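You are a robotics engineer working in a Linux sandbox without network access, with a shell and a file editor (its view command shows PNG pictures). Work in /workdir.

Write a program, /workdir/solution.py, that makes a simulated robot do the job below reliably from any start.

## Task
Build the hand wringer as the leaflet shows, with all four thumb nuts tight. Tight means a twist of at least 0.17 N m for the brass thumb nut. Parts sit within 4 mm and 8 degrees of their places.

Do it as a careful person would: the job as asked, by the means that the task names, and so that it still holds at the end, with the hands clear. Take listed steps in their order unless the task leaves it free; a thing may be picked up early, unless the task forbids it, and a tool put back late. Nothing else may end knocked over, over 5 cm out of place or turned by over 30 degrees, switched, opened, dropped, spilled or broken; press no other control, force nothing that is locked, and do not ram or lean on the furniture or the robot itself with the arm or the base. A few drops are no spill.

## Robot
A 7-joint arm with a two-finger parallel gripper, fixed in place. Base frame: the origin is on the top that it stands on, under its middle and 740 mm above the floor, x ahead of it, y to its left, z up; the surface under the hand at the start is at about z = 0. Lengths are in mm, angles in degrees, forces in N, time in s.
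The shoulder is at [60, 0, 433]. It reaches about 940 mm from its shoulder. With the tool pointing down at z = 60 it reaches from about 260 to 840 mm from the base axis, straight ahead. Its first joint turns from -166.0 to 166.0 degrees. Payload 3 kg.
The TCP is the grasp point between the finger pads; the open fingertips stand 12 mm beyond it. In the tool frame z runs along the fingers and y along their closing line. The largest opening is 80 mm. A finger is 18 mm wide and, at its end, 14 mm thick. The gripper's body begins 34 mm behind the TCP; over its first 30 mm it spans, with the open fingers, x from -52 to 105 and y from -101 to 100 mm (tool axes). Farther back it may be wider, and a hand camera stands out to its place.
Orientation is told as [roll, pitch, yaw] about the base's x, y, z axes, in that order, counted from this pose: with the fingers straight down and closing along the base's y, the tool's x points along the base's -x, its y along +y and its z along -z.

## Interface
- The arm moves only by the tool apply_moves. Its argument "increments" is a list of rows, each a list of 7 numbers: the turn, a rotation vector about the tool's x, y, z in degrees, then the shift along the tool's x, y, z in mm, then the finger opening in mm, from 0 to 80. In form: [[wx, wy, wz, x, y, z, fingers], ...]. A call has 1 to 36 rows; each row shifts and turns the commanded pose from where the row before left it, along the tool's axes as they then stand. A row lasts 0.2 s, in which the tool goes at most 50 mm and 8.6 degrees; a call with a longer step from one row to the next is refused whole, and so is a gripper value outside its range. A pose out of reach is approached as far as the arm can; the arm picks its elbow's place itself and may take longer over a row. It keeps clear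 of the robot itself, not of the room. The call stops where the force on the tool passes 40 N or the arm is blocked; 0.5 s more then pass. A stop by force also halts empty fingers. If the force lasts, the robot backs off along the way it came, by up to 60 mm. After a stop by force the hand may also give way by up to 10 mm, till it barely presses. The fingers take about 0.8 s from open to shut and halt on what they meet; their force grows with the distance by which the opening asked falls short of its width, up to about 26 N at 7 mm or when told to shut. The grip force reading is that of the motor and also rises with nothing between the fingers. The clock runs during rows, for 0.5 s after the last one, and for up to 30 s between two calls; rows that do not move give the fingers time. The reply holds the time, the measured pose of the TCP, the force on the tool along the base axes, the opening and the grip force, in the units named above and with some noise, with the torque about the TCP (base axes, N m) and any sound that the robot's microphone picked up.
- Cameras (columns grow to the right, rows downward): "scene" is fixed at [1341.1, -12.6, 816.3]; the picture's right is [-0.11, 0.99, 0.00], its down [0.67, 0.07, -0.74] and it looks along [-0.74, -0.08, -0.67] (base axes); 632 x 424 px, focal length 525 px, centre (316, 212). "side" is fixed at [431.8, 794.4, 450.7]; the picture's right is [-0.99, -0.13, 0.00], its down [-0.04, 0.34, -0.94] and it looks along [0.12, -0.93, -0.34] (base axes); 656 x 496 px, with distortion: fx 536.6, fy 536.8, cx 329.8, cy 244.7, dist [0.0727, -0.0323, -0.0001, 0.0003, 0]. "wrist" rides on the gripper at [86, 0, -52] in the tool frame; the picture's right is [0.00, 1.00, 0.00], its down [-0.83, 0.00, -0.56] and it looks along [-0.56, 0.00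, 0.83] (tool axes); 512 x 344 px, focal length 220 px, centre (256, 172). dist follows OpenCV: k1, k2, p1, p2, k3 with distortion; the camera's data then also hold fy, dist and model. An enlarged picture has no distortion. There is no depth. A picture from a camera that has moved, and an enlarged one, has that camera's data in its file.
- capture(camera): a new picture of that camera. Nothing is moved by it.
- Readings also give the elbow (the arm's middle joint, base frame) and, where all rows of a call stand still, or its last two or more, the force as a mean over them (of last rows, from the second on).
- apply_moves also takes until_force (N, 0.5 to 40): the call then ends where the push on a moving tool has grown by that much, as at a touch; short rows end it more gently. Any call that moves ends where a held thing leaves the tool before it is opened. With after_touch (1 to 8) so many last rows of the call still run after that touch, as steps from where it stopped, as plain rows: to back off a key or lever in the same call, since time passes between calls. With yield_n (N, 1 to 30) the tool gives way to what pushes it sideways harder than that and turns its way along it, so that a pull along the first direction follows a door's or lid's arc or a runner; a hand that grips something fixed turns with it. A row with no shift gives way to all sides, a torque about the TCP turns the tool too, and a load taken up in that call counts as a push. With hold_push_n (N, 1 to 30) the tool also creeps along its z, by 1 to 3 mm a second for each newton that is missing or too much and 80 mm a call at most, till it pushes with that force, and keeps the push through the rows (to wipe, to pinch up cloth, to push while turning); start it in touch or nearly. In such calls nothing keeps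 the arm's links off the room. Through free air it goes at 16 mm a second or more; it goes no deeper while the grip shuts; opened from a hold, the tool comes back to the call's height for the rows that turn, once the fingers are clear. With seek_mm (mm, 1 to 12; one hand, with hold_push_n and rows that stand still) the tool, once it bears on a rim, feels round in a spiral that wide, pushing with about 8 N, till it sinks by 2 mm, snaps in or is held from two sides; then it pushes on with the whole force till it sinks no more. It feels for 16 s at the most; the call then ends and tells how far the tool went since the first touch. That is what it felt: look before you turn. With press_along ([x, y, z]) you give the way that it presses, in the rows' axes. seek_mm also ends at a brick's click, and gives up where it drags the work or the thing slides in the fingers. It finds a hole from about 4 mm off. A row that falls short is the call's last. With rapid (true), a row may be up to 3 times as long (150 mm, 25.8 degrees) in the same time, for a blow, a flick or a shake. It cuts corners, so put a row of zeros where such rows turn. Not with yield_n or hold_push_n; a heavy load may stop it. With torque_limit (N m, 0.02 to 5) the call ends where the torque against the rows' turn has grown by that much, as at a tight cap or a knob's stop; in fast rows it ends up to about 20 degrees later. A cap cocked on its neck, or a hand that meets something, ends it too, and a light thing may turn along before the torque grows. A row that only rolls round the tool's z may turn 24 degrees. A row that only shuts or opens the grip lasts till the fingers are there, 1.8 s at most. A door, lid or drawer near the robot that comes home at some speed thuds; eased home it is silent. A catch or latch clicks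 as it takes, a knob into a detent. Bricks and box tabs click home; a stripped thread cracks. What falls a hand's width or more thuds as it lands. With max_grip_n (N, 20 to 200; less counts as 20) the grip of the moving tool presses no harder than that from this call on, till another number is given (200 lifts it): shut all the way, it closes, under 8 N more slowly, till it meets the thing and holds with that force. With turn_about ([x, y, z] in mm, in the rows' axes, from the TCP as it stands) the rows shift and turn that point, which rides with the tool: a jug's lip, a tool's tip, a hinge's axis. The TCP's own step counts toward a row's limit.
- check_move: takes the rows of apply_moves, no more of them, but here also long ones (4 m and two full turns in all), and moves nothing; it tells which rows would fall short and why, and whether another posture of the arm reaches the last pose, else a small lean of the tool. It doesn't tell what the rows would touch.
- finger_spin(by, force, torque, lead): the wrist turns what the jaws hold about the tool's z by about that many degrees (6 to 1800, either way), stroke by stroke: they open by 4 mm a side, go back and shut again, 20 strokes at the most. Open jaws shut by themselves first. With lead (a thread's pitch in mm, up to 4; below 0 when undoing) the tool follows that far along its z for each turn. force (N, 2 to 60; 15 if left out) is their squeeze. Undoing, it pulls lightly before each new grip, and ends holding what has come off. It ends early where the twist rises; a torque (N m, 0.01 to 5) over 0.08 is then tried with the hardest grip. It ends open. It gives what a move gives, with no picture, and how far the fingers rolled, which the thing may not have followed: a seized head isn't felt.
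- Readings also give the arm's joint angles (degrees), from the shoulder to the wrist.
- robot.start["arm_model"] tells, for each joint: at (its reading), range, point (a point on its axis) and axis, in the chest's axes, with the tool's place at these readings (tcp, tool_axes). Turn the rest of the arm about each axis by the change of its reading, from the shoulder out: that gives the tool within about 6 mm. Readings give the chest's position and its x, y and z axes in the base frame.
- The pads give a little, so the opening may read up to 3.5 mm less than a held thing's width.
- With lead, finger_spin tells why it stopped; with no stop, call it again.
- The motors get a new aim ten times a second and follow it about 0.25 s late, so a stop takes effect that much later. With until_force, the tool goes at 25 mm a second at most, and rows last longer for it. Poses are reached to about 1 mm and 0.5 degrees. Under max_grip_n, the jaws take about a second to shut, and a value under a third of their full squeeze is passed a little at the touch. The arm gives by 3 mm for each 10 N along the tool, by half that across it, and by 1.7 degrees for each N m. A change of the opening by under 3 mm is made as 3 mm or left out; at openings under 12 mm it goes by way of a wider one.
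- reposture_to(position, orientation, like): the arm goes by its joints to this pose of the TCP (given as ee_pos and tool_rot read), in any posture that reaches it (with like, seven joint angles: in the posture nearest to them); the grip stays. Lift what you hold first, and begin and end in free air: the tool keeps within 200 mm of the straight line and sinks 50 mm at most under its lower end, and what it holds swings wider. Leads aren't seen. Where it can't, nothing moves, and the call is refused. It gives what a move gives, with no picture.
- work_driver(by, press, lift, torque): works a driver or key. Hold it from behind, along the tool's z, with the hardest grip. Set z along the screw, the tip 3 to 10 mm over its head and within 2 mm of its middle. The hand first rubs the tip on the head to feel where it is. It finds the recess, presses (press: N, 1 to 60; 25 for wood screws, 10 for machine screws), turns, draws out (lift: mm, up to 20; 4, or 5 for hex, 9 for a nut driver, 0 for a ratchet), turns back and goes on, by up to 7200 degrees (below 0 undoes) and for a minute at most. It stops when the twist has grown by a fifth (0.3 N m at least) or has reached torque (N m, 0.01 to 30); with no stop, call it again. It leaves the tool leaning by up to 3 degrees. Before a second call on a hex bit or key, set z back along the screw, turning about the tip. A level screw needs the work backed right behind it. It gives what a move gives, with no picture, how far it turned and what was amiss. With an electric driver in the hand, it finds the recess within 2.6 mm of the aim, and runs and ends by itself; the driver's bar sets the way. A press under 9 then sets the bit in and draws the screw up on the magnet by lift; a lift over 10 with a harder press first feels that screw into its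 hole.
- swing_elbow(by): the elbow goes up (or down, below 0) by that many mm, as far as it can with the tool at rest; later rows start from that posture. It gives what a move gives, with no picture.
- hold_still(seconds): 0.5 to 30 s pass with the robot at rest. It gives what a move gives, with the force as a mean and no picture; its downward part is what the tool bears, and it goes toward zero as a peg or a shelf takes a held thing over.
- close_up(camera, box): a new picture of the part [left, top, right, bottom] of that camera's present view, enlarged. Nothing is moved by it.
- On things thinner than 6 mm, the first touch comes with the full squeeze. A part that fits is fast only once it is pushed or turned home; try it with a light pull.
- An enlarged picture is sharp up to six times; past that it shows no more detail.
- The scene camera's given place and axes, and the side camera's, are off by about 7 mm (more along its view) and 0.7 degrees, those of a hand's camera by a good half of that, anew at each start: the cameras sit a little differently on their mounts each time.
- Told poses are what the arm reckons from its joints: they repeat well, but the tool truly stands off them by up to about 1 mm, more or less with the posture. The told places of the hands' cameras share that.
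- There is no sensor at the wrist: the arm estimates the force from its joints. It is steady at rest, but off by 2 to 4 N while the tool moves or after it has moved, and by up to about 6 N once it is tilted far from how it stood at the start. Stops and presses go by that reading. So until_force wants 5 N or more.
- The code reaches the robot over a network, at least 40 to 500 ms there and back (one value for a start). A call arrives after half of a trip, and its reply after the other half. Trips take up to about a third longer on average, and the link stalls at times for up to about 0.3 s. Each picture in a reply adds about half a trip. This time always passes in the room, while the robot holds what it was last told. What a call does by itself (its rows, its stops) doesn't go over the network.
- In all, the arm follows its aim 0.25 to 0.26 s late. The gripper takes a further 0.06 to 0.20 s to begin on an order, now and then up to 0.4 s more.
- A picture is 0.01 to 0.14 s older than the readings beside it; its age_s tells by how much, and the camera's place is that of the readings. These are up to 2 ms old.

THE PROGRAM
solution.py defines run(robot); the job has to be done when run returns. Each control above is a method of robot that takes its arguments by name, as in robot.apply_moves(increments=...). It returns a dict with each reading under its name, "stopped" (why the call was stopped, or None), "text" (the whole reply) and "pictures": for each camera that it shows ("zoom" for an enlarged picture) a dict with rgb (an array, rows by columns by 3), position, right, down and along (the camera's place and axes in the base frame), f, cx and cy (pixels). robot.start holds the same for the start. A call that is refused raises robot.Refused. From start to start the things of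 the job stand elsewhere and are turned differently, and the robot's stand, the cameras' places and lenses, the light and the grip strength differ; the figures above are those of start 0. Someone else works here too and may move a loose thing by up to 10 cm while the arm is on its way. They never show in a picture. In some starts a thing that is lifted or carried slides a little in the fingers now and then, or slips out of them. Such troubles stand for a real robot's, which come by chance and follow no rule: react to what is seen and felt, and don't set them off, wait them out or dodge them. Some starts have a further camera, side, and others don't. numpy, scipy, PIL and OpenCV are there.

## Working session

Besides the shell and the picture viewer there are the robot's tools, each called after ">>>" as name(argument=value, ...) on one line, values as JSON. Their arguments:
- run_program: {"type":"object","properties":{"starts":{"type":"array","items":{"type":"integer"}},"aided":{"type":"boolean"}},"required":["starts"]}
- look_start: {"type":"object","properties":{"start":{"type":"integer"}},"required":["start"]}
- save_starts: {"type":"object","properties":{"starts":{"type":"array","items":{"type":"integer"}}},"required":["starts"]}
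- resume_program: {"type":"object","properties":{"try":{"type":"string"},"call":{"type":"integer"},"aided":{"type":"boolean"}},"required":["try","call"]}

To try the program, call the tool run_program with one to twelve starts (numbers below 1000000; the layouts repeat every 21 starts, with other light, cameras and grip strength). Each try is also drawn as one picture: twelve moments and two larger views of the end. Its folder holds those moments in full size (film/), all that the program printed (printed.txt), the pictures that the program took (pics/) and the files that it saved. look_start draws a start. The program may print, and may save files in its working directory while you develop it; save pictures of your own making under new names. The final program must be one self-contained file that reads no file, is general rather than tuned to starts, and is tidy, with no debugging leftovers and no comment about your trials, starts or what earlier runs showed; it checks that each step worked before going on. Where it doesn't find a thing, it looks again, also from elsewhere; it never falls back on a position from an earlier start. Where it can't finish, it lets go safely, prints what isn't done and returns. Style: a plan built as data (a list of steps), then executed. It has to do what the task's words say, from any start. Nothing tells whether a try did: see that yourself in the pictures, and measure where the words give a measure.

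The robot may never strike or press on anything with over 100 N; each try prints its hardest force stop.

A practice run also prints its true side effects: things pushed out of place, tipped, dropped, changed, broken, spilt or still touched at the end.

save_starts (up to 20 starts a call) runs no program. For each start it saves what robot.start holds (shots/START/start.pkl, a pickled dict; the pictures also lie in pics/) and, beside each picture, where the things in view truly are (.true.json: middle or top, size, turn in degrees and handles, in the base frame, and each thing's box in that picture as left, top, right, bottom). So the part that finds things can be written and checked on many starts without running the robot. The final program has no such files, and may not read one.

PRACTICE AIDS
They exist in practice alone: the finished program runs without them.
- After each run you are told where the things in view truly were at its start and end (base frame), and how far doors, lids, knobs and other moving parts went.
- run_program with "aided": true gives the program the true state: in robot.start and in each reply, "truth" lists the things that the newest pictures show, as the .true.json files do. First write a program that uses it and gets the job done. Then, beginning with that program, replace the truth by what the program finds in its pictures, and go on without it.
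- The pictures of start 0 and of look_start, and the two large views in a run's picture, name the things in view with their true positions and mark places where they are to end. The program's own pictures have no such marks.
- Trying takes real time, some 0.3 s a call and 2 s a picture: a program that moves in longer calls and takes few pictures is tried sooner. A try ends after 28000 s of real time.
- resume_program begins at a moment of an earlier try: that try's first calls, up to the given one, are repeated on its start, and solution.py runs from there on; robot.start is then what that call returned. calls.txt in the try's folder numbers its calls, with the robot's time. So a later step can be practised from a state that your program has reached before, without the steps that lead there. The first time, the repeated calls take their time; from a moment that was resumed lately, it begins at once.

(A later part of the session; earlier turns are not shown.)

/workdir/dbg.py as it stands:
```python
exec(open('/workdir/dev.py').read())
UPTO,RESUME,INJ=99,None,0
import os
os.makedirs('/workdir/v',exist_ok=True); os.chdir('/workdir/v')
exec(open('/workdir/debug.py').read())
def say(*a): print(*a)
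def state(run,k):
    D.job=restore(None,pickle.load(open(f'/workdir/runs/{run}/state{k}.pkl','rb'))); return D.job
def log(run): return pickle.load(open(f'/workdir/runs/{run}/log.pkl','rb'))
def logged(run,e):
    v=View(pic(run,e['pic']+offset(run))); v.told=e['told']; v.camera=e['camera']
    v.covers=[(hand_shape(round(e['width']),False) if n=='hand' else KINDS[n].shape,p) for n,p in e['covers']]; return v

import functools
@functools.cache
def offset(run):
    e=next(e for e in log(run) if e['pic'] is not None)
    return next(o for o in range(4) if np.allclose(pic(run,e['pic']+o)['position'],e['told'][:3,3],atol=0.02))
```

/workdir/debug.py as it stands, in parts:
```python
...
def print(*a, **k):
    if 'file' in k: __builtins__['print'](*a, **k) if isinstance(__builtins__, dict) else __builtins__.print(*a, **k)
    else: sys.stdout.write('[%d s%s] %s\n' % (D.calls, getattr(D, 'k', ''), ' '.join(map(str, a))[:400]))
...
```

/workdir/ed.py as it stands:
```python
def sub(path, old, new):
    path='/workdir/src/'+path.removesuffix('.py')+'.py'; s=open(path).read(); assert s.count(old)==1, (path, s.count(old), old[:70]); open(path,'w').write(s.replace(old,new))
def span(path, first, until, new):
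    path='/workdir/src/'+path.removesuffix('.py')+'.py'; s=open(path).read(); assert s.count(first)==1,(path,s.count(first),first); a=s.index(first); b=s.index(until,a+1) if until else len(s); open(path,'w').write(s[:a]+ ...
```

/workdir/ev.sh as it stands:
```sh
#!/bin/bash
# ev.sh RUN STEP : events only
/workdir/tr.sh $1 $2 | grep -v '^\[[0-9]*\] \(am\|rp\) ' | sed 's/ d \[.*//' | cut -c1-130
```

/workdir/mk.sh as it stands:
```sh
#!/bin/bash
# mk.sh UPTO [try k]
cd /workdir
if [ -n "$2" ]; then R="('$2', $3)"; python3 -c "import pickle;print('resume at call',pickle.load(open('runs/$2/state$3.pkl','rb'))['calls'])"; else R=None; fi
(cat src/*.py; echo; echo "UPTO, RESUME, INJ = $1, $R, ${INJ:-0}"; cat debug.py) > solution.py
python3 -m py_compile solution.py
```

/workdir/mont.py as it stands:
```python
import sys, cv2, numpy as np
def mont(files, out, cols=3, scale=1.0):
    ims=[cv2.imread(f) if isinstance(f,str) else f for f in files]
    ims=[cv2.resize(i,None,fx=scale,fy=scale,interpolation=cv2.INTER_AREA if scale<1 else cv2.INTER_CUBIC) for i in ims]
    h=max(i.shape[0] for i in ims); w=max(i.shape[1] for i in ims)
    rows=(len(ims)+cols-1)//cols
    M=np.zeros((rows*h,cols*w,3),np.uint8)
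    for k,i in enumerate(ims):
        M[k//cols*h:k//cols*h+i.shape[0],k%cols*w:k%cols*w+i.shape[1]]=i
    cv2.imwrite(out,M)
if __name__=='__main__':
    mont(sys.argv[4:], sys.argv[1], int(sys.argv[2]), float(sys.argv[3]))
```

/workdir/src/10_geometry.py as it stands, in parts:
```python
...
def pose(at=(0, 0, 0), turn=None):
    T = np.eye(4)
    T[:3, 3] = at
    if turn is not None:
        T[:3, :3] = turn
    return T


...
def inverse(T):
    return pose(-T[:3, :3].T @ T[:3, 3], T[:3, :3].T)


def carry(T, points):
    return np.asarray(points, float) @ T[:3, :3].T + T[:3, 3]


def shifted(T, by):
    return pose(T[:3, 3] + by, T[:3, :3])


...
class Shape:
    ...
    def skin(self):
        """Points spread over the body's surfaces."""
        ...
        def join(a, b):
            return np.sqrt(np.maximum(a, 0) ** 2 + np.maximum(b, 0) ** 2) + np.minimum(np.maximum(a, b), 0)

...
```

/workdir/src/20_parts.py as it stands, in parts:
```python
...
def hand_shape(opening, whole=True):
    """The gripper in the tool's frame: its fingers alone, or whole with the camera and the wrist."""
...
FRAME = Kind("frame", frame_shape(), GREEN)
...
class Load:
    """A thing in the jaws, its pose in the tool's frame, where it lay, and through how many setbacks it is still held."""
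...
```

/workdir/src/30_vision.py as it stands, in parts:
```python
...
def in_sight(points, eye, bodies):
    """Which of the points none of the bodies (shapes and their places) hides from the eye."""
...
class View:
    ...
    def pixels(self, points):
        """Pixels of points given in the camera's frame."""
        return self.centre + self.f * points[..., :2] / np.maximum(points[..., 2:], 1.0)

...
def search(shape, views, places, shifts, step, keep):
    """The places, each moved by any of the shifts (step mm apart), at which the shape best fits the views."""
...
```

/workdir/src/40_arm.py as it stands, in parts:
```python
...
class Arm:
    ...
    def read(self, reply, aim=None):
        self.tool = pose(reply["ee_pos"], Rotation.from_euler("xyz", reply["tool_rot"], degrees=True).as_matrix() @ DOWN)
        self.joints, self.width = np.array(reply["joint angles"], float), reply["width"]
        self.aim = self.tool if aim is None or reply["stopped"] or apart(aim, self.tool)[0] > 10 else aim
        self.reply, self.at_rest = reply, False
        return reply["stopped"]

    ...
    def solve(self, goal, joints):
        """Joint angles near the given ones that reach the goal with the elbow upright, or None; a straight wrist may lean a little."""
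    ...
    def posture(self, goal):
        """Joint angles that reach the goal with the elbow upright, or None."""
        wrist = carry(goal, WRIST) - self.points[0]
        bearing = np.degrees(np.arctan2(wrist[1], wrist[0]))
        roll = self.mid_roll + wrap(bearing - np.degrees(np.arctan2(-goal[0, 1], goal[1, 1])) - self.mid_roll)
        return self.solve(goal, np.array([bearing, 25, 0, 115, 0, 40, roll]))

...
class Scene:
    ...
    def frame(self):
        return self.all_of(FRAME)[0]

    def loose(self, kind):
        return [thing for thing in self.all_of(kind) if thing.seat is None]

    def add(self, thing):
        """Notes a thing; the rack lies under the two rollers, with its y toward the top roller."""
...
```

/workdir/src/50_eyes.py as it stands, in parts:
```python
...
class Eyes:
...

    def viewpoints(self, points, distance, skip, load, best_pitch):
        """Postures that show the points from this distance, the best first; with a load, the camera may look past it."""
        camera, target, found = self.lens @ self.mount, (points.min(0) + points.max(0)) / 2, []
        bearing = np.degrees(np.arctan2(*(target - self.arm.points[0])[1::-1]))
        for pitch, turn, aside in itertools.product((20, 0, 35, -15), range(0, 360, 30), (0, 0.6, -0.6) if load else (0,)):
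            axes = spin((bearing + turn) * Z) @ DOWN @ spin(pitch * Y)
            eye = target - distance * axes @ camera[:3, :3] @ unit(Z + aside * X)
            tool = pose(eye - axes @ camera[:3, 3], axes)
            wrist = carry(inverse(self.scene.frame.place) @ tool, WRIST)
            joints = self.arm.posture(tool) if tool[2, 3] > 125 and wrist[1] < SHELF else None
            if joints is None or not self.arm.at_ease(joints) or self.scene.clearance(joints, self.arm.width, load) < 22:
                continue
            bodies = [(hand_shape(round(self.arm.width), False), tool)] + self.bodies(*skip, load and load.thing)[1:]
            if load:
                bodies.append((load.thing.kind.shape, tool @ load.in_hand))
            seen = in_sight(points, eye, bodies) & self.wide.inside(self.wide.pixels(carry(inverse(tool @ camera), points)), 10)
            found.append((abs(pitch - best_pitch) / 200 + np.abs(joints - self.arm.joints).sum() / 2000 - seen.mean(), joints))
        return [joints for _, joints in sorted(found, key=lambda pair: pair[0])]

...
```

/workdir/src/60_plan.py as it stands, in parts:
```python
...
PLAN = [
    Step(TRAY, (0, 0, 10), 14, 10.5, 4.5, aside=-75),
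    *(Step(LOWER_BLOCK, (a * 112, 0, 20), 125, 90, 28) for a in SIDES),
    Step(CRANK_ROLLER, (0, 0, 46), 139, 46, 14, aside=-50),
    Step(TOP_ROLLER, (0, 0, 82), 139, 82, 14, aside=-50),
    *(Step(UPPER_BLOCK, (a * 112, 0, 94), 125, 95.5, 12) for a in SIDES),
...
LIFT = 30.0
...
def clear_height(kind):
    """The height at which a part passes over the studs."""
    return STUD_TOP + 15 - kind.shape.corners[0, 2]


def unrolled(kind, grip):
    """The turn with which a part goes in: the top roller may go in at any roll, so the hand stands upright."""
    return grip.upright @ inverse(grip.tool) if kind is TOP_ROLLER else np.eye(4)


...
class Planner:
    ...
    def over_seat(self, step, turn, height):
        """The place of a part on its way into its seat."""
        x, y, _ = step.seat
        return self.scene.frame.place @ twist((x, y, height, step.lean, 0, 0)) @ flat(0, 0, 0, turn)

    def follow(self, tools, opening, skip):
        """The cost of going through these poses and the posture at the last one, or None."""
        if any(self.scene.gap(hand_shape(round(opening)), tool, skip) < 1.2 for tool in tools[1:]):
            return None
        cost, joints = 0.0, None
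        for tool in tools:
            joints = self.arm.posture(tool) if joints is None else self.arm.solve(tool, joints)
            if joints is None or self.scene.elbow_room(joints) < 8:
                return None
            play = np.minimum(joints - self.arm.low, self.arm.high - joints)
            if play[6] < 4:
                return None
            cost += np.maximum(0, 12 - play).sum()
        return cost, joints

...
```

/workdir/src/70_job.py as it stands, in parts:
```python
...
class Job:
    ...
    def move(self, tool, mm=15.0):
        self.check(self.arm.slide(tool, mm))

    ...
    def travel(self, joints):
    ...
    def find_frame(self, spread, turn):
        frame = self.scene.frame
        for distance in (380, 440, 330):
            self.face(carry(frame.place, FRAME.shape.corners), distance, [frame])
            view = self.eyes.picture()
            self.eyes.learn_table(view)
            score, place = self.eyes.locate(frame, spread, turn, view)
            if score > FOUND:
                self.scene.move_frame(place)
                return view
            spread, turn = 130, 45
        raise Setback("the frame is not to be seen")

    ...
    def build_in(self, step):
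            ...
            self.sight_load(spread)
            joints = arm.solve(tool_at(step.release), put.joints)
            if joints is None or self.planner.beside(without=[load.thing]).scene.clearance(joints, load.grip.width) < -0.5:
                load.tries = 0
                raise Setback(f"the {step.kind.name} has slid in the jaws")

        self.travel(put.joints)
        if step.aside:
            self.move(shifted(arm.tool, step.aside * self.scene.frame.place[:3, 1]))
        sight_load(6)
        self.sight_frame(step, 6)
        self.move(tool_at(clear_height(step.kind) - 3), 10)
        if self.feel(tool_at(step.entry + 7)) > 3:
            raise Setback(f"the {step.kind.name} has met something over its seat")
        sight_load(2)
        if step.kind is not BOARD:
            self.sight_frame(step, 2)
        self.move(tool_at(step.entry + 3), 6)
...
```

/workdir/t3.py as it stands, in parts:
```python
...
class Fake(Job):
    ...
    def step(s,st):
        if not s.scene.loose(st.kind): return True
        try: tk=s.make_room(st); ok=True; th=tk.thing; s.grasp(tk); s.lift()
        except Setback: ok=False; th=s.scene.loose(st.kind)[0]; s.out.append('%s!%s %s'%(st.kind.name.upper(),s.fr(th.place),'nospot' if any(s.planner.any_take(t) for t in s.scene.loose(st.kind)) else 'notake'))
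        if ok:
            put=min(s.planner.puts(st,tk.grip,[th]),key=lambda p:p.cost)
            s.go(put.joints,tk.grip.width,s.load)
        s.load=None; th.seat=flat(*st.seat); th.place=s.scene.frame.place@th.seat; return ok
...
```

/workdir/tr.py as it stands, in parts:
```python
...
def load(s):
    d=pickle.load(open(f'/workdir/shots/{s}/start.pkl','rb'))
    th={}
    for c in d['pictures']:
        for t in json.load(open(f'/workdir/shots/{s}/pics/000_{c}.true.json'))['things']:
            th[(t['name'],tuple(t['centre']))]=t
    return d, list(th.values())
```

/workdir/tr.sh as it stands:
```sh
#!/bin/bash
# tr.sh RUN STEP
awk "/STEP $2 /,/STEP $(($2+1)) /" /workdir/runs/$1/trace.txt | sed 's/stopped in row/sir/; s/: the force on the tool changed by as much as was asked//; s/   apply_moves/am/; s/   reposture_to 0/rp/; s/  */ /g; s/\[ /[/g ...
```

```bash
cd /workdir; python3 mont.py v/m.png 2 1 runs/062_start113/fits/085.jpg runs/062_start113/fits/086.jpg; python3 - <<'E'
import re,glob
# score of first frame sighting in step 3 and 4 in recent runs
import collections
for f in sorted(glob.glob('/workdir/runs/05[5]_*/trace.txt')+glob.glob('/workdir/runs/062_*/trace.txt')):
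    L=open(f).read().split('STEP ')
    out=[]
    for k in (0,3,4,15,16):
        s=next((x for x in L if x.startswith('%d '%k)),'')
        i=s.rfind('am 7 25'); s=s[max(s.rfind('apply_moves 7 25'),s.rfind('apply_moves 6 25')):]
        out.append(' '.join(re.findall(r'frame pic \d+ score (\S+)',s)[:2]))
    print(f[14:-10],' | '.join(out))
E
```

```text
055_start100 0.70 0.78 | 0.73 0.79 | 0.73 0.73 | 0.61 0.76 | 0.86 0.81
055_start101 0.75 0.76 | 0.71 0.75 | 0.69 0.72 | 0.60 0.71 | 0.87 0.80
055_start102 0.69 0.80 | 0.68 0.66 | 0.63 0.67 | 0.64 0.68 | 0.84 0.67
055_start103 0.74 0.72 | 0.65 0.77 | 0.71 0.74 | 0.68 0.76 | 0.87 0.76
055_start104 0.69 0.81 | 0.76 0.80 | 0.72 0.75 | 0.66 0.77 | 0.86 0.74
055_start105 0.70 0.82 | 0.72 0.75 | 0.68 0.73 | 0.65 0.76 | 0.83 0.71
055_start106 0.69 0.79 | 0.74 0.75 | 0.71 0.69 | 0.67 0.75 | 0.85 0.71
055_start107 0.65 0.77 | 0.65 0.64 | 0.60 0.62 | 0.62 0.64 | 0.79 0.64
055_start108 0.65 0.71 | 0.65 0.68 | 0.62 0.64 | 0.61 0.70 | 0.78 0.71
055_start109 0.70 0.79 | 0.64 0.65 | 0.67 0.71 | 0.64 0.68 | 0.83 0.67
055_start110 0.77 0.83 | 0.75 0.78 | 0.78 0.78 | 0.78 0.75 | 0.87 0.78
055_start111 0.69 0.75 | 0.74 0.69 | 0.70 0.64 | 0.66 0.68 | 0.80 0.65
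062_start112 0.73 0.73 | 0.63 0.74 | 0.72 0.69 | 0.70 0.74 | 0.86 0.70
062_start113 0.68 0.74 | 0.25 0.71 |  |  | 
062_start114 0.65 0.71 | 0.64 0.68 | 0.60 0.66 | 0.62 0.74 | 0.81 0.71
062_start115 0.68 0.78 | 0.66 0.75 | 0.67 0.70 | 0.65 0.72 | 0.87 0.68
062_start116 0.71 0.68 | 0.69 0.78 | 0.68 0.77 | 0.58 0.75 | 0.89 0.75
062_start117 0.70 0.83 | 0.70 0.78 | 0.70 0.73 | 0.65 0.78 | 0.89 0.76
062_start118 0.72 | 0.74 0.75 | 0.68 0.72 | 0.70 0.80 | 0.85 0.78
062_start119 0.72 0.75 | 0.66 0.76 | 0.69 0.69 | 0.69 0.72 | 0.86 0.74
062_start120 0.69 0.73 | 0.69 0.73 | 0.69 0.70 | 0.66 0.74 | 0.83 0.68
062_start121 0.74 0.77 | 0.70 0.73 | 0.74 0.70 |  | 
062_start122 0.67 0.74 | 0.69 0.68 | 0.62 0.64 |  | 
062_start123 0.68 0.76 | 0.69 0.69 | 0.68 0.68 | 0.63 0.69 | 0.84 0.68
```

View /workdir/v/m.png

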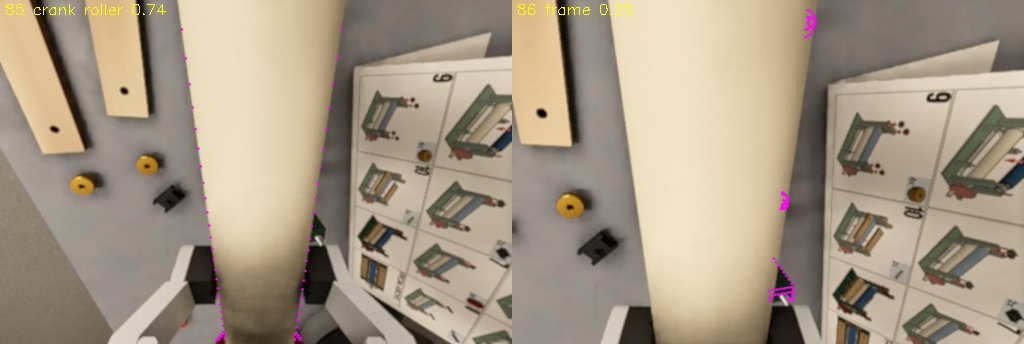

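```bash
cd /workdir; export OMP_NUM_THREADS=1 OPENBLAS_NUM_THREADS=1; cat > /tmp/e.py <<'E'
import sys; sys.path.insert(0,'/workdir')
from ed import *
sub('50_eyes','''    def viewpoints(self, points''','''    def share_seen(self, points, tool, skip, load):
        """How much of the points the camera would see with the tool at a pose."""
        camera = tool @ self.lens @ self.mount
        bodies = [(hand_shape(round(self.arm.width), False), tool)] + self.bodies(*skip, load and load.thing)[1:]
        if load:
            bodies.append((load.thing.kind.shape, tool @ load.in_hand))
        inside = self.wide.inside(self.wide.pixels(carry(inverse(camera), points)), 10)
        return (inside & in_sight(points, camera[:3, 3], bodies)).mean()

    def viewpoints(self, points''')
span('50_eyes','''            bodies = [(hand_shape(round(self.arm.width), False), tool)] + self.bodies(*skip, load and load.thing)[1:]
            if load:
                bodies.append((load.thing.kind.shape, tool @ load.in_hand))
            seen = in_sight''','''        return [joints for _, joints in sorted(found''','''            cost = abs(pitch - best_pitch) / 200 + np.abs(joints - self.arm.joints).sum() / 2000
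            found.append((cost - self.share_seen(points, tool, skip, load), joints))
''')
E
python3 /tmp/e.py; cat > q7.py <<'E'
exec(open('/workdir/dbg.py').read())
for k in (0,3,4,15,16):
    job=state('062_start112',k); sc=job.scene; F=sc.frame; st=PLAN[k]; seen=set()
    pts=carry(F.place,FRAME.shape.skin[::5])
    for g in st.kind.grips:
        roll=round(np.degrees(np.arcsin(g.tool[2,1]))) if k!=4 else 0
        key=(g.pitch,roll)
        if key in seen: continue
        seen.add(key); job.arm.width=g.width; th=sc.loose(st.kind)[0]; load=Load(th,inverse(g.tool),g)
        turn=0; top=job.planner.over_seat(st,turn,clear_height(st.kind))@unrolled(st.kind,g)@g.tool; low=job.planner.over_seat(st,turn,st.entry+7)@unrolled(st.kind,g)@g.tool
        print(k,key,[round(job.eyes.share_seen(pts,shifted(top,s*st.aside*F.place[:3,1]),[F],load),2) for s in (1,1.7,0,-1)],'low',round(job.eyes.share_seen(pts,low,[F],load),2))
E
python3 q7.py | sed 's/np.float64//g; s/^\[[0-9]* s\] //'
```

```text
Traceback (most recent call last):
  File "/workdir/q7.py", line 9, in <module>
    seen.add(key); job.arm.width=g.width; th=sc.loose(st.kind)[0]; load=Load(th,inverse(g.tool),g)
                                             ~~~~~~~~~~~~~~~~~^^^
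IndexError: list index out of range
```

```bash
cd /workdir; export OMP_NUM_THREADS=1 OPENBLAS_NUM_THREADS=1; sed -i 's/th=sc.loose(st.kind)\[0\]/th=Thing(st.kind,np.eye(4))/' q7.py; python3 q7.py | sed 's/np.float64//g; s/^\[[0-9]* s\] //; s/[()]//g'
```

```text
0 20, 0 [0.34, 0.61, 0.04, 0.4] low 0.18
0 30, 0 [0.34, 0.59, 0.02, 0.4] low 0.23
0 10, 0 [0.24, 0.56, 0.0, 0.33] low 0.16
0 42, 0 [0.32, 0.57, 0.02, 0.36] low 0.27
3 25, 0 [0.29, 0.44, 0.12, 0.26] low 0.23
3 25, -6 [0.24, 0.36, 0.11, 0.31] low 0.23
3 25, 6 [0.36, 0.52, 0.19, 0.19] low 0.24
3 25, -11 [0.19, 0.3, 0.2, 0.36] low 0.25
3 25, 11 [0.46, 0.58, 0.25, 0.14] low 0.26
3 18, 0 [0.31, 0.45, 0.11, 0.27] low 0.22
3 18, -6 [0.27, 0.38, 0.12, 0.32] low 0.23
3 18, 6 [0.38, 0.55, 0.21, 0.2] low 0.23
3 18, -11 [0.2, 0.34, 0.2, 0.37] low 0.23
3 18, 11 [0.45, 0.62, 0.28, 0.13] low 0.28
3 12, 0 [0.34, 0.48, 0.11, 0.29] low 0.22
3 12, -6 [0.29, 0.42, 0.12, 0.34] low 0.22
3 12, 6 [0.41, 0.56, 0.23, 0.18] low 0.22
3 12, -11 [0.2, 0.37, 0.21, 0.4] low 0.21
3 12, 11 [0.48, 0.65, 0.33, 0.09] low 0.28
3 6, 11 [0.01, 0.18, 0.21, 0.3] low 0.2
3 6, -11 [0.26, 0.36, 0.12, 0.11] low 0.15
3 6, 13 [0.03, 0.13, 0.22, 0.32] low 0.21
3 6, -13 [0.27, 0.38, 0.15, 0.07] low 0.17
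3 6, 15 [0.04, 0.09, 0.23, 0.37] low 0.21
3 6, -15 [0.28, 0.41, 0.17, 0.04] low 0.19
3 0, 11 [0.01, 0.08, 0.14, 0.26] low 0.17
3 0, -11 [0.23, 0.29, 0.05, 0.06] low 0.1
3 0, 13 [0.0, 0.05, 0.18, 0.27] low 0.18
3 0, -13 [0.23, 0.31, 0.08, 0.03] low 0.12
3 0, 15 [0.01, 0.04, 0.2, 0.28] low 0.19
3 0, -15 [0.24, 0.34, 0.1, 0.02] low 0.13
4 25, 0 [0.25, 0.35, 0.15, 0.29] low 0.23
4 18, 0 [0.27, 0.35, 0.14, 0.29] low 0.2
4 12, 0 [0.29, 0.35, 0.13, 0.31] low 0.19
15 0, 0 [0.16, 0.15, 0.08, 0.13] low 0.01
15 15, 0 [0.21, 0.32, 0.1, 0.28] low 0.01
16 0, 0 [0.18, 0.09, 0.0, 0.07] low 0.01
16 15, 0 [0.25, 0.22, 0.04, 0.17] low 0.02
```

```bash
cd /workdir; export OMP_NUM_THREADS=1 OPENBLAS_NUM_THREADS=1; cat > /tmp/e.py <<'E'
import sys; sys.path.insert(0,'/workdir')
from ed import *
sub('70_job','''            joints = self.arm.posture(tool)
            self.travel(None if joints is None else self.arm.solve(shifted(tool, LIFT * Z), joints))
''','''            above, joints = shifted(tool, LIFT * Z), self.arm.posture(tool)
            self.travel(self.arm.posture(above) if joints is None else self.arm.solve(above, joints))
''')
sub('70_job','''            self.move(shifted(arm.tool, step.aside * self.scene.frame.place[:3, 1]))
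''','''            frame = self.scene.frame
            self.move(max(shifted(arm.tool, step.aside * frame.place[:3, 1]), arm.tool,
                          key=lambda tool: self.eyes.share_seen(carry(frame.place, FRAME.shape.skin[::5]), tool, [frame], load)))
''')
E
python3 /tmp/e.py; ./mk.sh 5 062_start113 3; ./ev.sh 062_start117 15 | grep -v " fit " | head -30;  ./ev.sh 062_start117 16 | grep -v " fit " | head -30; cat runs/062_start117/printed.txt
```

```text
resume at call 188
[627] STEP 15 feed board at (0, 54) real 1145
[634] SETBACK something is in the way of the jaws at the feed board
[668] inspect feed board [0.94 0.35 2.2 ]
[668] STEP 16 feed board at (0, -54) real 1181
[668] STEP 16 feed board at (0, -54) real 1181
[697] inspect feed board [0.43 0.97 0.74]
[701] inspect feed board [0.21 11.09 1.04]
[705] inspect feed board [0.26 5.16 1.12]
[705] SETBACK the feed board doesn't sit in its seat
[710] inspect feed board [0.25 6.97 0.83]
[714] inspect feed board [0.19 5.08 0.39]
[718] inspect feed board [0.48 2.01 1.87]
[730] examine 213 feed board 3 score 0.89 [501.1 -229.1 48.5] up [0.35 -0.02 0.94] 4s
[730] truth feed board [502.0, -229.0, 48.0] tilt 21
[730] in_the_way None
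[750] examine 215 feed board 3 score 0.96 [503.3 -227.9 48.7] up [0.31 -0.16 0.94] 4s
[750] truth feed board [505.0, -228.0, 48.0] tilt 22
[781] inspect feed board [0.94 0.58 1.4 ]
[634 s15] Setback: something is in the way of the jaws at the feed board.
[705 s16] Setback: the feed board doesn't sit in its seat.
[782 s16] DONE
[782 s16] calls 782 real 1313
```

>>> resume_program(try="062_start113", call=188, aided=true)

```text
start 113: the program ran to its end; ended at 526 s after 81 calls; force stops 0; side effects: none; picture: runs/065_start113/film.png
truly, at the start (base frame, mm): wringer frame middle [556.0, -265.0, 75.0], turned 134.0 degrees; drip tray middle [249.0, 47.0, 7.0], turned -128.0 degrees; crank roller middle [757.0, -487.0, 40.0], turned -144.0 degrees; top roller middle [737.0, -413.0, 40.0], turned -144.0 degrees; lower block middle [532.0, 33.0, 7.0], turned 127.0 degrees; upper block middle [559.0, -90.0, 11.0], turned 171.0 degrees; rubber buffer middle [461.0, -29.0, 8.0], turned 137.0 degrees; cheek yoke middle [383.0, -11.0, 5.0], turned -113.0 degrees; feed board middle [740.0, -150.0, 5.0], turned 133.0 degrees; lower block middle [467.0, 95.0, 7.0], turned 140.0 degrees; upper block middle [427.0, -132.0, 11.0], turned 102.0 degrees; rubber buffer middle [387.0, 124.0, 8.0], turned 104.0 degrees; cheek yoke middle [375.0, -82.0, 5.0], turned -143.0 degrees; feed board middle [707.0, -229.0, 5.0], turned 128.0 degrees; brass thumb nut middle [377.0, -162.0, 7.0], turned 132.0 degrees; brass thumb nut middle [333.0, -128.0, 7.0], turned 160.0 degrees
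truly, at the end (base frame, mm): wringer frame middle [556.0, -265.0, 75.0], turned 134.0 degrees; drip tray middle [557.0, -265.0, 17.0], turned 135.0 degrees; crank roller middle [535.0, -245.0, 46.0], turned 134.0 degrees; top roller middle [557.0, -266.0, 82.0], turned 134.0 degrees; lower block middle [478.0, -185.0, 27.0], turned 134.0 degrees; upper block middle [559.0, -90.0, 11.0], turned 171.0 degrees; rubber buffer middle [461.0, -29.0, 8.0], turned 137.0 degrees; cheek yoke middle [383.0, -11.0, 5.0], turned -113.0 degrees; feed board middle [740.0, -150.0, 5.0], turned 133.0 degrees; lower block middle [635.0, -345.0, 27.0], turned 134.0 degrees; upper block middle [431.0, -74.0, 11.0], turned -136.0 degrees; rubber buffer middle [387.0, 124.0, 8.0], turned 104.0 degrees; cheek yoke middle [375.0, -82.0, 5.0], turned -143.0 degrees; feed board middle [707.0, -229.0, 5.0], turned 128.0 degrees; brass thumb nut middle [377.0, -162.0, 7.0], turned 132.0 degrees; brass thumb nut middle [333.0, -128.0, 7.0], turned 160.0 degrees
[269 s5] calls 269 real 124
```

```bash
cd /workdir; ./tr.sh 062_start117 15 | sed 's/ q \[[^]]*\]//' | cut -c1-150 | head -24;  ./tr.sh 062_start117 16 | sed 's/ q \[[^]]*\]//' | cut -c1-150 | head -36
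```

```text
[627] STEP 15 feed board at (0, 54) real 1145
[628] am 1 t1097 [373.6 -166.2 214. ] [0.1 20. -28.4] F [-2.3 -0.3 -2.2] w 49.8 g 0.0 
[629] rp t1099 [656.1 -131.1 135.4] [0. 0. -56.2] F [-1.9 0.1 0.4] w 49.8 g 0.1 
[631] fit 184 feed board pic 151 score 0.92 at [656.25 -130.97 -0.19] yaw -56.2 d [-0.21 0.15 -0.19] [0. 0.09 0.04] 0.1s
[632] am 5 t1102 [656.3 -131. 87.2] [0. 0. -56.2] F [-0.4 -0.1 -0.4] w 49.8 g 0.1 
[633] am 15 10.0 t1106 [657. -131.5 20.9] [-0.1 0. -56.2] F [-1.5 0.2 2.1] w 50.0 g 0.0 sir 15 
[634] am 2 10.0 t1107 [656.4 -131.2 20.9] [-0.1 0. -56.2] F [-1.7 0. 2.5] w 50.0 g 0.5 sir 2 
[634] SETBACK something is in the way of the jaws at the feed board
[635] am 6 15 t1109 [656.2 -131.2 45.5] [0. 0. -56.2] F [-1.9 -0.4 -0.9] w 49.8 g 0.2 
[636] rp t1111 [647.4 -100.4 272.6] [-0.1 19.9 -72. ] F [-1.5 1.6 -1.1] w 49.8 g 0.1 
[639] fit 185 feed board pic 153 score 0.87 at [598.91 -177.7 0.14] yaw -45.1 d [0.14 -0.62 0.14] [-0.04 0.01 -0.08] 0.1s
[640] fit 186 feed board pic 154 score 0.57 at [651.8 -136.4 0.35] yaw -56.2 d [2.03 -6.72 0.35] [-0.01 -0.02 -0.03] 0.1s
[641] am 1 t1114 [647.4 -100.4 273. ] [-0.1 19.9 -72. ] F [-1.3 1.4 -1. ] w 49.8 g 0.1 
[642] rp t1115 [599.2 -178. 135.1] [-0.1 0.2 -45.3] F [-0.3 -0.3 1.6] w 49.8 g 0.1 
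[644] fit 187 feed board pic 155 score 0.92 at [598.82 -177.32 0.13] yaw -45.1 d [-0.33 0.19 0.13] [0. 0.05 0.02] 0.1s
[645] am 5 t1118 [598.6 -177.4 87.2] [-0.1 0.2 -45.3] F [-0.8 1.1 -0.7] w 49.8 g 0.1 
[646] am 15 10.0 t1122 [598.5 -177.1 15.5] [-0.1 0.2 -45.3] F [-1.8 -0.7 1.6] w 49.8 g 0.0 
[647] am 1 t1123 [598.5 -177. 15.6] [-0.1 0.2 -45.3] F [-1.9 -0.6 1.6] w 37.0 g 33.0 
[648] am 7 25 t1125 [598. -176.7 45.5] [-0.1 0.2 -45.3] F [-1.1 -1. -1.6] w 37.0 g 33.0 
[649] am 12 t1128 [597.3 -175.8 214.9] [-0.1 0.2 -45.3] F [-1.1 -0.2 -0.8] w 37.0 g 32.4 
[650] rp t1130 [390.3 -269.6 215. ] [12.9 0.3 -55.3] F [-1. 1.3 -0.8] w 37.0 g 33.4 
[651] am 3 t1132 [390.6 -269.2 179.9] [12.8 -0.1 -55.2] F [-0.7 0.9 1.2] w 37.0 g 33.2 
[652] am 6 t1133 [460.3 -220.9 180.1] [12.8 -0.1 -55.3] F [-2.3 -0.2 -0.9] w 37.0 g 32.8 
[654] fit 188 feed board pic 156 score 0.87 at [463.12 -219. 164.24] yaw -55.1 d [0.14 0.26 -0.45] [-0.05 -0.03 0.15] 0.0s
[668] STEP 16 feed board at (0, -54) real 1181
[669] am 1 t1158 [395.1 -266.9 220.2] [0.2 20. -99. ] F [-0.2 1.5 -1.5] w 50.0 g 0.0 
[670] rp t1160 [652.4 -136.8 135.7] [-0.2 -0.1 -56.4] F [-0.7 -1.2 -0.3] w 50.0 g 0.1 
[672] fit 195 feed board pic 161 score 0.58 at [651.68 -135.93 0.32] yaw -56.2 d [-0.45 0.16 0.32] [0. -0.02 0.01] 0.1s
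[673] am 5 t1164 [652.3 -135.9 87.7] [-0.2 -0.1 -56.4] F [-1.7 0. 0.6] w 50.0 g 0.0 
[674] am 15 10.0 t1168 [651.7 -136. 15.3] [-0.2 -0.1 -56.4] F [-0.9 0.2 1.8] w 50.0 g 0.1 
[675] am 1 t1169 [651.8 -136. 15.4] [-0.2 -0.1 -56.4] F [-1. 0.1 1.8] w 37.0 g 33.2 
[676] am 6 25 t1171 [651.4 -135.8 45.8] [-0.2 -0.1 -56.4] F [-2.2 -0.3 -0.1] w 37.0 g 33.3 
[677] rp t1173 [485. -203.6 215.3] [-13.2 0.2 -55.2] F [-1.6 0.2 -0.3] w 37.0 g 32.6 
[678] am 3 t1174 [485.1 -203.8 179.6] [-13.1 0.2 -55.2] F [-1.6 1.3 0.2] w 37.0 g 33.2 
[679] am 6 t1176 [415. -252.7 179.8] [-13.1 0.2 -55.2] F [0. 0. 0.1] w 37.0 g 33.0 
[681] fit 196 feed board pic 162 score 0.58 at [411.53 -254.04 165. ] yaw -55.0 d [-0.05 0.35 -0.11] [0.13 0.16 0.28] 0.1s
[681] fit 197 feed board pic 162 score 0.58 at [411.48 -253.99 164.86] yaw -55.0 d [-0.12 0.36 -0.25] [0.25 0.39 0.3 ] 0.2s
[682] fit 198 frame pic 163 score 0.86 at [437.79 -236.45 -0.46] yaw 124.5 d [0.07 -0.05 -0.46] [-0.01 -0.02 -0.08] 0.4s
[683] am 9 t1180 [484.9 -204.4 176.8] [-13.3 -0.2 -55.8] F [-1.2 -1.1 -1.1] w 37.0 g 33.0 
[684] am 20 10.0 t1185 [484.6 -204.6 80.1] [-13.3 -0.2 -55.7] F [-1.4 -0.8 0.5] w 37.0 g 32.6 
[686] fit 199 feed board pic 164 score 0.18 at [481.12 -206.05 65.08] yaw -55.0 d [-0.27 0.17 0.08] [0.01 -0.75 0.29] 0.0s
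[686] fit 200 feed board pic 164 score 0.49 at [481.43 -207.2 63.41] yaw -53.7 d [0.86 0.16 -1.64] [0.03 -5.79 0.48] 0.1s
[687] am 4 t1188 [485.4 -205.6 76.5] [-13.2 6. -57.3] F [-1.4 -1.4 1.1] w 37.0 g 33.1 
[688] am 9 12 t1190 [486.4 -205.9 70.4] [-13.2 5.4 -57.3] F [-0.6 -2.4 5.7] w 37.0 g 33.1 
[689] am 5 t1197 [487.7 -209.2 63.2] [-13. 5.6 -56. ] F [-1.7 -0.2 -0.3] w 37.0 g 33.6 sir 5: it sank and bears again, or is held from two sides 
[690] am 1 12 t1198 [487.6 -209.2 63.3] [-12.9 5.6 -56. ] F [-1.6 -0.2 -0.2] w 37.0 g 32.9 
[691] am 1 t1199 [487.7 -209.2 63.3] [-12.9 5.6 -56. ] F [-1.6 -0.2 0.2] w 42.8 g 0.1 
[692] am 6 15 t1201 [487.7 -209.2 89. ] [-12.9 5.6 -56.1] F [-1.4 -0.1 -0.4] w 42.8 g 0.1 
[693] am 8 t1203 [487.3 -209.1 200.4] [-12.9 5.6 -56. ] F [-0.4 0.2 1. ] w 42.8 g 0.0 
[694] rp t1205 [483.4 -205.5 221.2] [-0.2 20. -86.5] F [-2.2 0.8 -0.2] w 42.8 g 0.0 
[696] fit 201 frame pic 165 score 0.71 at [438.54 -236.76 -0.29] yaw 124.5 d [-0.68 -0.44 -0.29] [-0.02 -0.04 -0.05] 0.4s
[697] fit 202 feed board pic 166 score 0.43 at [483.99 -206.18 46.42] yaw -55.2 d [0.49 0.79 -5.31] [-0.37 -0.56 0.3 ] 0.2s
[697] inspect feed board [0.43 0.97 0.74]
[698] rp t1209 [478.7 -205.6 221.4] [-0.1 20. 3.8] F [-1.9 -0.8 -0.1] w 42.8 g 0.1 
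[700] fit 203 frame pic 167 score 0.78 at [437.92 -236.69 -0.04] yaw 124.6 d [0.41 0.47 -0.04] [0. -0.03 0.13] 0.4s
[701] fit 204 feed board pic 168 score 0.21 at [479.78 -208.63 60.47] yaw -55.6 d [0.64 -3.61 8.51] [0.12 -1.01 -0.2 ] 0.2s
[701] inspect feed board [0.21 11.09 1.04]
[702] rp t1214 [478.1 -211.3 221. ] [0. 20.1 94.1] F [-2.2 -1.4 0.7] w 42.8 g 0.0 
[704] fit 205 frame pic 169 score 0.65 at [438.1 -236.34 -0.05] yaw 124.6 d [0.19 -0.35 -0.05] [-0. -0.02 0. ] 0.3s
[705] fit 206 feed board pic 170 score 0.26 at [480.02 -204.5 54.04] yaw -54.6 d [-2.41 -1.41 2.08] [-0.13 -0.8 0.78] 0.2s
```

```bash
cd /workdir; python3 - <<'E'
import re,glob,collections,numpy as np
S=collections.defaultdict(list)
for f in sorted(glob.glob('/workdir/runs/05[2-5]_*/trace.txt')+glob.glob('/workdir/runs/062_*/trace.txt')):
    L=[l for l in open(f).read().split('\n')]
    for i,l in enumerate(L[:-4]):
        m=re.search(r'\[(\d+)\] fit \d+ (.*) pic \d+ score (\S+)',l)
        if m and m[2]!='frame' and re.search('apply_moves|reposture',L[i-1]) and ' fit ' not in L[i+1] and any(re.search(r'apply_moves \d+ 10.0',x) for x in L[i+1:i+4]) and not any(re.search(' fit |inspect',x) for x in L[i+1:i+3]) and re.search(r' g 0\.\d',L[i-1]):
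            S[m[2]].append((float(m[3]),f[14:-10],m[1]))
for k,v in S.items():
    v.sort(); s=np.array([a[0] for a in v]); print(k,len(v),np.percentile(s,[5,25,50,95]).round(2),[(a,b[:3]+'/'+b[9:],c) for a,b,c in v[:5]])
E
```

```text
drip tray 58 [0.82 0.86 0.89 0.93] [(0.8, '052/8', '62'), (0.81, '053/50', '340'), (0.81, '053/50', '370'), (0.82, '053/50', '385'), (0.82, '053/50', '415')]
lower block 59 [0.72 0.81 0.85 0.88] [(0.59, '062/121', '143'), (0.6, '062/121', '120'), (0.69, '062/120', '151'), (0.72, '062/114', '199'), (0.74, '055/111', '130')]
top roller 53 [0.78 0.83 0.84 0.88] [(0.74, '055/111', '268'), (0.76, '062/119', '200'), (0.78, '055/107', '247'), (0.78, '055/108', '259'), (0.78, '062/114', '271')]
crank roller 27 [0.79 0.8  0.81 0.83] [(0.74, '055/107', '217'), (0.79, '062/115', '189'), (0.79, '062/119', '211'), (0.79, '062/122', '298'), (0.8, '055/102', '193')]
upper block 57 [0.7  0.77 0.8  0.86] [(0.6, '055/111', '328'), (0.61, '055/105', '290'), (0.64, '055/104', '276'), (0.71, '062/114', '58'), (0.72, '062/123', '302')]
rubber buffer 50 [0.79 0.83 0.85 0.88] [(0.77, '055/108', '398'), (0.78, '055/109', '337'), (0.78, '055/111', '372'), (0.8, '055/111', '421'), (0.8, '062/114', '407')]
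yoke 48 [0.79 0.84 0.87 0.91] [(0.77, '062/121', '465'), (0.78, '055/111', '65'), (0.79, '055/107', '398'), (0.79, '062/116', '364'), (0.81, '055/108', '430')]
thumb nut 111 [0.71 0.77 0.84 0.92] [(0.58, '062/121', '1959'), (0.69, '062/112', '583'), (0.69, '062/121', '612'), (0.7, '055/111', '678'), (0.7, '062/120', '635')]
feed board 53 [0.88 0.92 0.93 0.94] [(0.58, '062/117', '672'), (0.86, '055/107', '706'), (0.87, '062/117', '757'), (0.89, '062/114', '793'), (0.9, '055/108', '747')]
```

```bash
cd /workdir; python3 - <<'E'
import pickle
for c,T in pickle.load(open('runs/062_start117/truths.pkl','rb')):
    if c in (631,639,640,672): print(c,[(t['centre'],t.get('turn')) for t in T if t['name']=='feed board'])
E
python3 mont.py v/m.png 2 1 runs/062_start117/fits/186.jpg runs/062_start117/fits/195.jpg
```

```text
631 [([658.0, -131.0, 5.0], None), ([600.0, -177.0, 5.0], None)]
639 [([669.0, -159.0, 5.0], None), ([600.0, -177.0, 5.0], None)]
640 [([669.0, -159.0, 5.0], None), ([600.0, -177.0, 5.0], None)]
672 [([669.0, -159.0, 5.0], None), ([395.0, -267.0, 53.0], None)]
```

View /workdir/v/m.png

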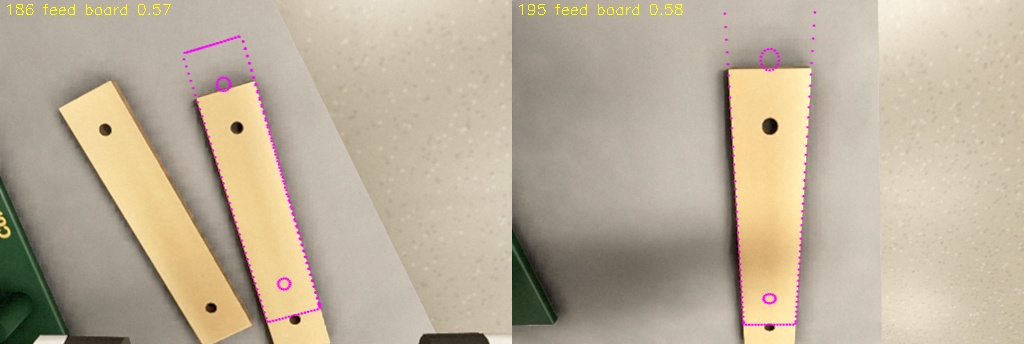

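```bash
cd /workdir; export OMP_NUM_THREADS=1 OPENBLAS_NUM_THREADS=1; sed -n 1,235p src/30_vision.py | sed -n '44,80p;150,235p'
```

```text
        flat_rays = (np.asarray(pixels, float) - self.centre) / self.f
        rays = np.concatenate([flat_rays, np.ones_like(flat_rays[..., :1])], -1) @ self.camera[:3, :3].T
        return self.camera[:3, 3] + rays * (z - self.camera[2, 3]) / np.minimum(rays[..., 2:], -1e-3)

    def inside(self, pixels, margin=0):
        return ((pixels >= margin) & (pixels <= self.size - 1 - margin)).all(-1)

    def hues(self):
        """log(red / green), log(green / blue) and log(green) of each pixel."""
        red, green, blue = cv2.split(np.log(cv2.GaussianBlur(self.rgb.astype(np.float32), (0, 0), 0.7) + 8))
        return cv2.merge([red - green, green - blue, green])

    def gauge(self, table, bodies):
        """Finds how light the table, which has about these hues, is round each pixel; the bodies are left out."""
        pixels = np.stack(np.meshgrid(*(np.arange(4, n, 8) for n in self.size)), -1)
        hues, free = self.hues[4::8, 4::8], np.ones(self.rgb.shape[:2], bool)
        for shape, place in bodies:
            free &= ~self.silhouette(shape, place, 3)
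        free = free[4::8, 4::8] & (np.abs(hues[..., :2] - table[:2]) < 0.08).all(-1)
        nodes, samples = self.on_level(pixels[1::4, 1::4], 0), self.on_level(pixels[free], 0)
        lights = np.r_[hues[free][:, 2], table[2]]
        near = np.linalg.norm(nodes[..., None, :] - samples, axis=-1) < 100
        order = np.argsort(lights)
        sums = np.concatenate([near, np.full((*near.shape[:2], 1), 12)], -1)[..., order].cumsum(-1)
        light = lights[order][(sums < sums[..., -1:] / 2).sum(-1)].astype(np.float32)
        self.table = np.dstack(np.broadcast_arrays(*table[:2], cv2.resize(light, self.size.tolist()))).astype(np.float32)

    def likeness(self, colour):
        """How much each pixel looks like a colour, from 0 to 1; brass may also mirror a lamp."""
        (low, high), hues = np.array(colour, np.float32).T, self.hues - self.table
        like = np.clip(0.5 + (np.minimum(hues - low, high - hues) / np.float32([0.06, 0.06, 0.2])).min(2), 0, 1)
        if colour is BRASS:
            like[(self.hues[..., 2] > self.hues[..., 2].max() - 0.05) & (hues[..., 2] > 0.35)] = 1
        return like

    def shows(self, points):
        return np.pad([cv2.GaussianBlur(m, (0, 0), 0.7) for m in maps], ((0, 0), (1, 1), (1, 1)))

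    def silhouette(self, shape, place, margin=0):
        """Which pixels the hull of a shape takes up, widened by margin pixels."""
        mask = np.zeros(self.rgb.shape[:2], np.uint8)
        outline = cv2.convexHull(np.clip(self.project(carry(place, shape.hull)), -5000, 5000).astype(np.int32))
        cv2.fillPoly(mask, [outline], 1)
        cv2.polylines(mask, [outline], True, 1, 2 * margin + 1)
        return mask > 0


def grid(spans, step):
    """All shifts up to the spans, step apart."""
    return np.stack(np.meshgrid(*(step * np.arange(-int(s / step), int(s / step) + 1) for s in spans)), -1).reshape(-1, len(spans))


def rater(shape, view, near, shifts, step):
    """A function that tells how well the shape fits a view's edges and colour at a place, moved by each of the shifts."""
    into = inverse(view.camera)
    blur = 0.6 * step * view.f / carry(into, near)[2]
    scale = max(1.0, blur)
    maps = view.edge_maps(scale)
    limit = np.array(maps.shape[:0:-1]) - 1
    moves = (shifts @ into[:3, :3].T).astype(np.float32)[:, None]

    def rate(place):
        outline = view.outline(shape, into @ place, margin=-len(view.rgb) / 2)
        count = len(outline[0])
        if count < 8:
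            return np.zeros(len(shifts))
        points, pixels, normals = (part[np.linspace(0, count - 1, min(count, 140)).astype(int)] for part in outline)
        outward = view.outward(shape, into @ place, points, pixels, normals)
        bins = np.round(np.arctan2(normals[:, 1], normals[:, 0]) * 8 / np.pi).astype(int) % 8
        pixels, core = (view.pixels(carry(into @ place, p).astype(np.float32) + moves) for p in (points, shape.core[:60]))
        cells = np.clip((pixels + 0.5) / scale + 1, 0, limit).astype(int)
        off = outward[:, None] * normals * (1 + blur)
        rim = (view.sample(view.fill, pixels - off) - view.sample(view.fill, pixels + off)).sum(1) / (np.abs(outward).sum() + 5)
        return maps[bins, cells[..., 1], cells[..., 0]].mean(1) + (view.sample(view.fill, core).mean(1) + rim) / 2

    return rate


def search(shape, views, places, shifts, step, keep):
    """The places, each moved by any of the shifts (step mm apart), at which the shape best fits the views."""
    raters, found, best = [rater(shape, view, places[0][:3, 3], shifts, step) for view in views], [], []
    for place in places:
        scores = sum(rate(place) for rate in raters)
        found += [(scores[k], shifted(place, shifts[k])) for k in np.argsort(scores)[-12:]]
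    for _, place in sorted(found, key=lambda pair: -pair[0]):
        if len(best) < keep and all(np.abs(carry(place - other, shape.corners)).max() > 1.6 * step for other in best):
            best.append(place)
    return best


def adjust(shape, views, to_camera, sigma, reach, start=0.0):
    """Finds the parameters x, near 0 as sigma tells, with which the shape lies on the edges in the views.

    to_camera(x, k) gives the shape's pose in the camera of view k; at x = start it is up to reach mm off.
    Returns x and the share of the shape's edges that were found.
    """
    sigma = np.asarray(sigma, float)
    x = np.zeros(len(sigma)) + start
    found = count = 0
    for blur in np.r_[reach / 2 * 0.65 ** np.arange(7), 0, 0]:
        normal, pull = np.diag(1 / sigma ** 2), -x / sigma ** 2
        found = count = 0
        for k, view in enumerate(views):
            into = to_camera(x, k)
            points, pixels, normals = view.outline(shape, into)
            if len(points) < 4:
                continue
            width = np.clip(blur * view.f / carry(into, points)[:, 2], 0.9, 12)
            outward = view.outward(shape, into, points, pixels, normals)
            offsets, weights = view.ridges(pixels, normals, outward, int(2.5 * width.max()) + 1)
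            found += (weights * (np.abs(offsets) < 1.5)).max(1).sum()
            count += len(points)
            weights = weights * np.exp(-0.5 * (offsets / width[:, None]) ** 2)
            total = weights.sum(1)
            miss = (weights * offsets).sum(1) / (total + 1e-6)
            trust = total / (total + 0.3) / (1.0 + width) ** 2
            J = np.stack([((view.pixels(carry(to_camera(x + step, k), points)) - pixels) * normals).sum(1) * 100
                          for step in 0.01 * np.eye(len(x))], 1)
            normal += J.T @ (J * trust[:, None])
            pull += J.T @ (miss * trust)
        x += np.linalg.solve(normal, pull)
    return x, found / (count + 10)
```

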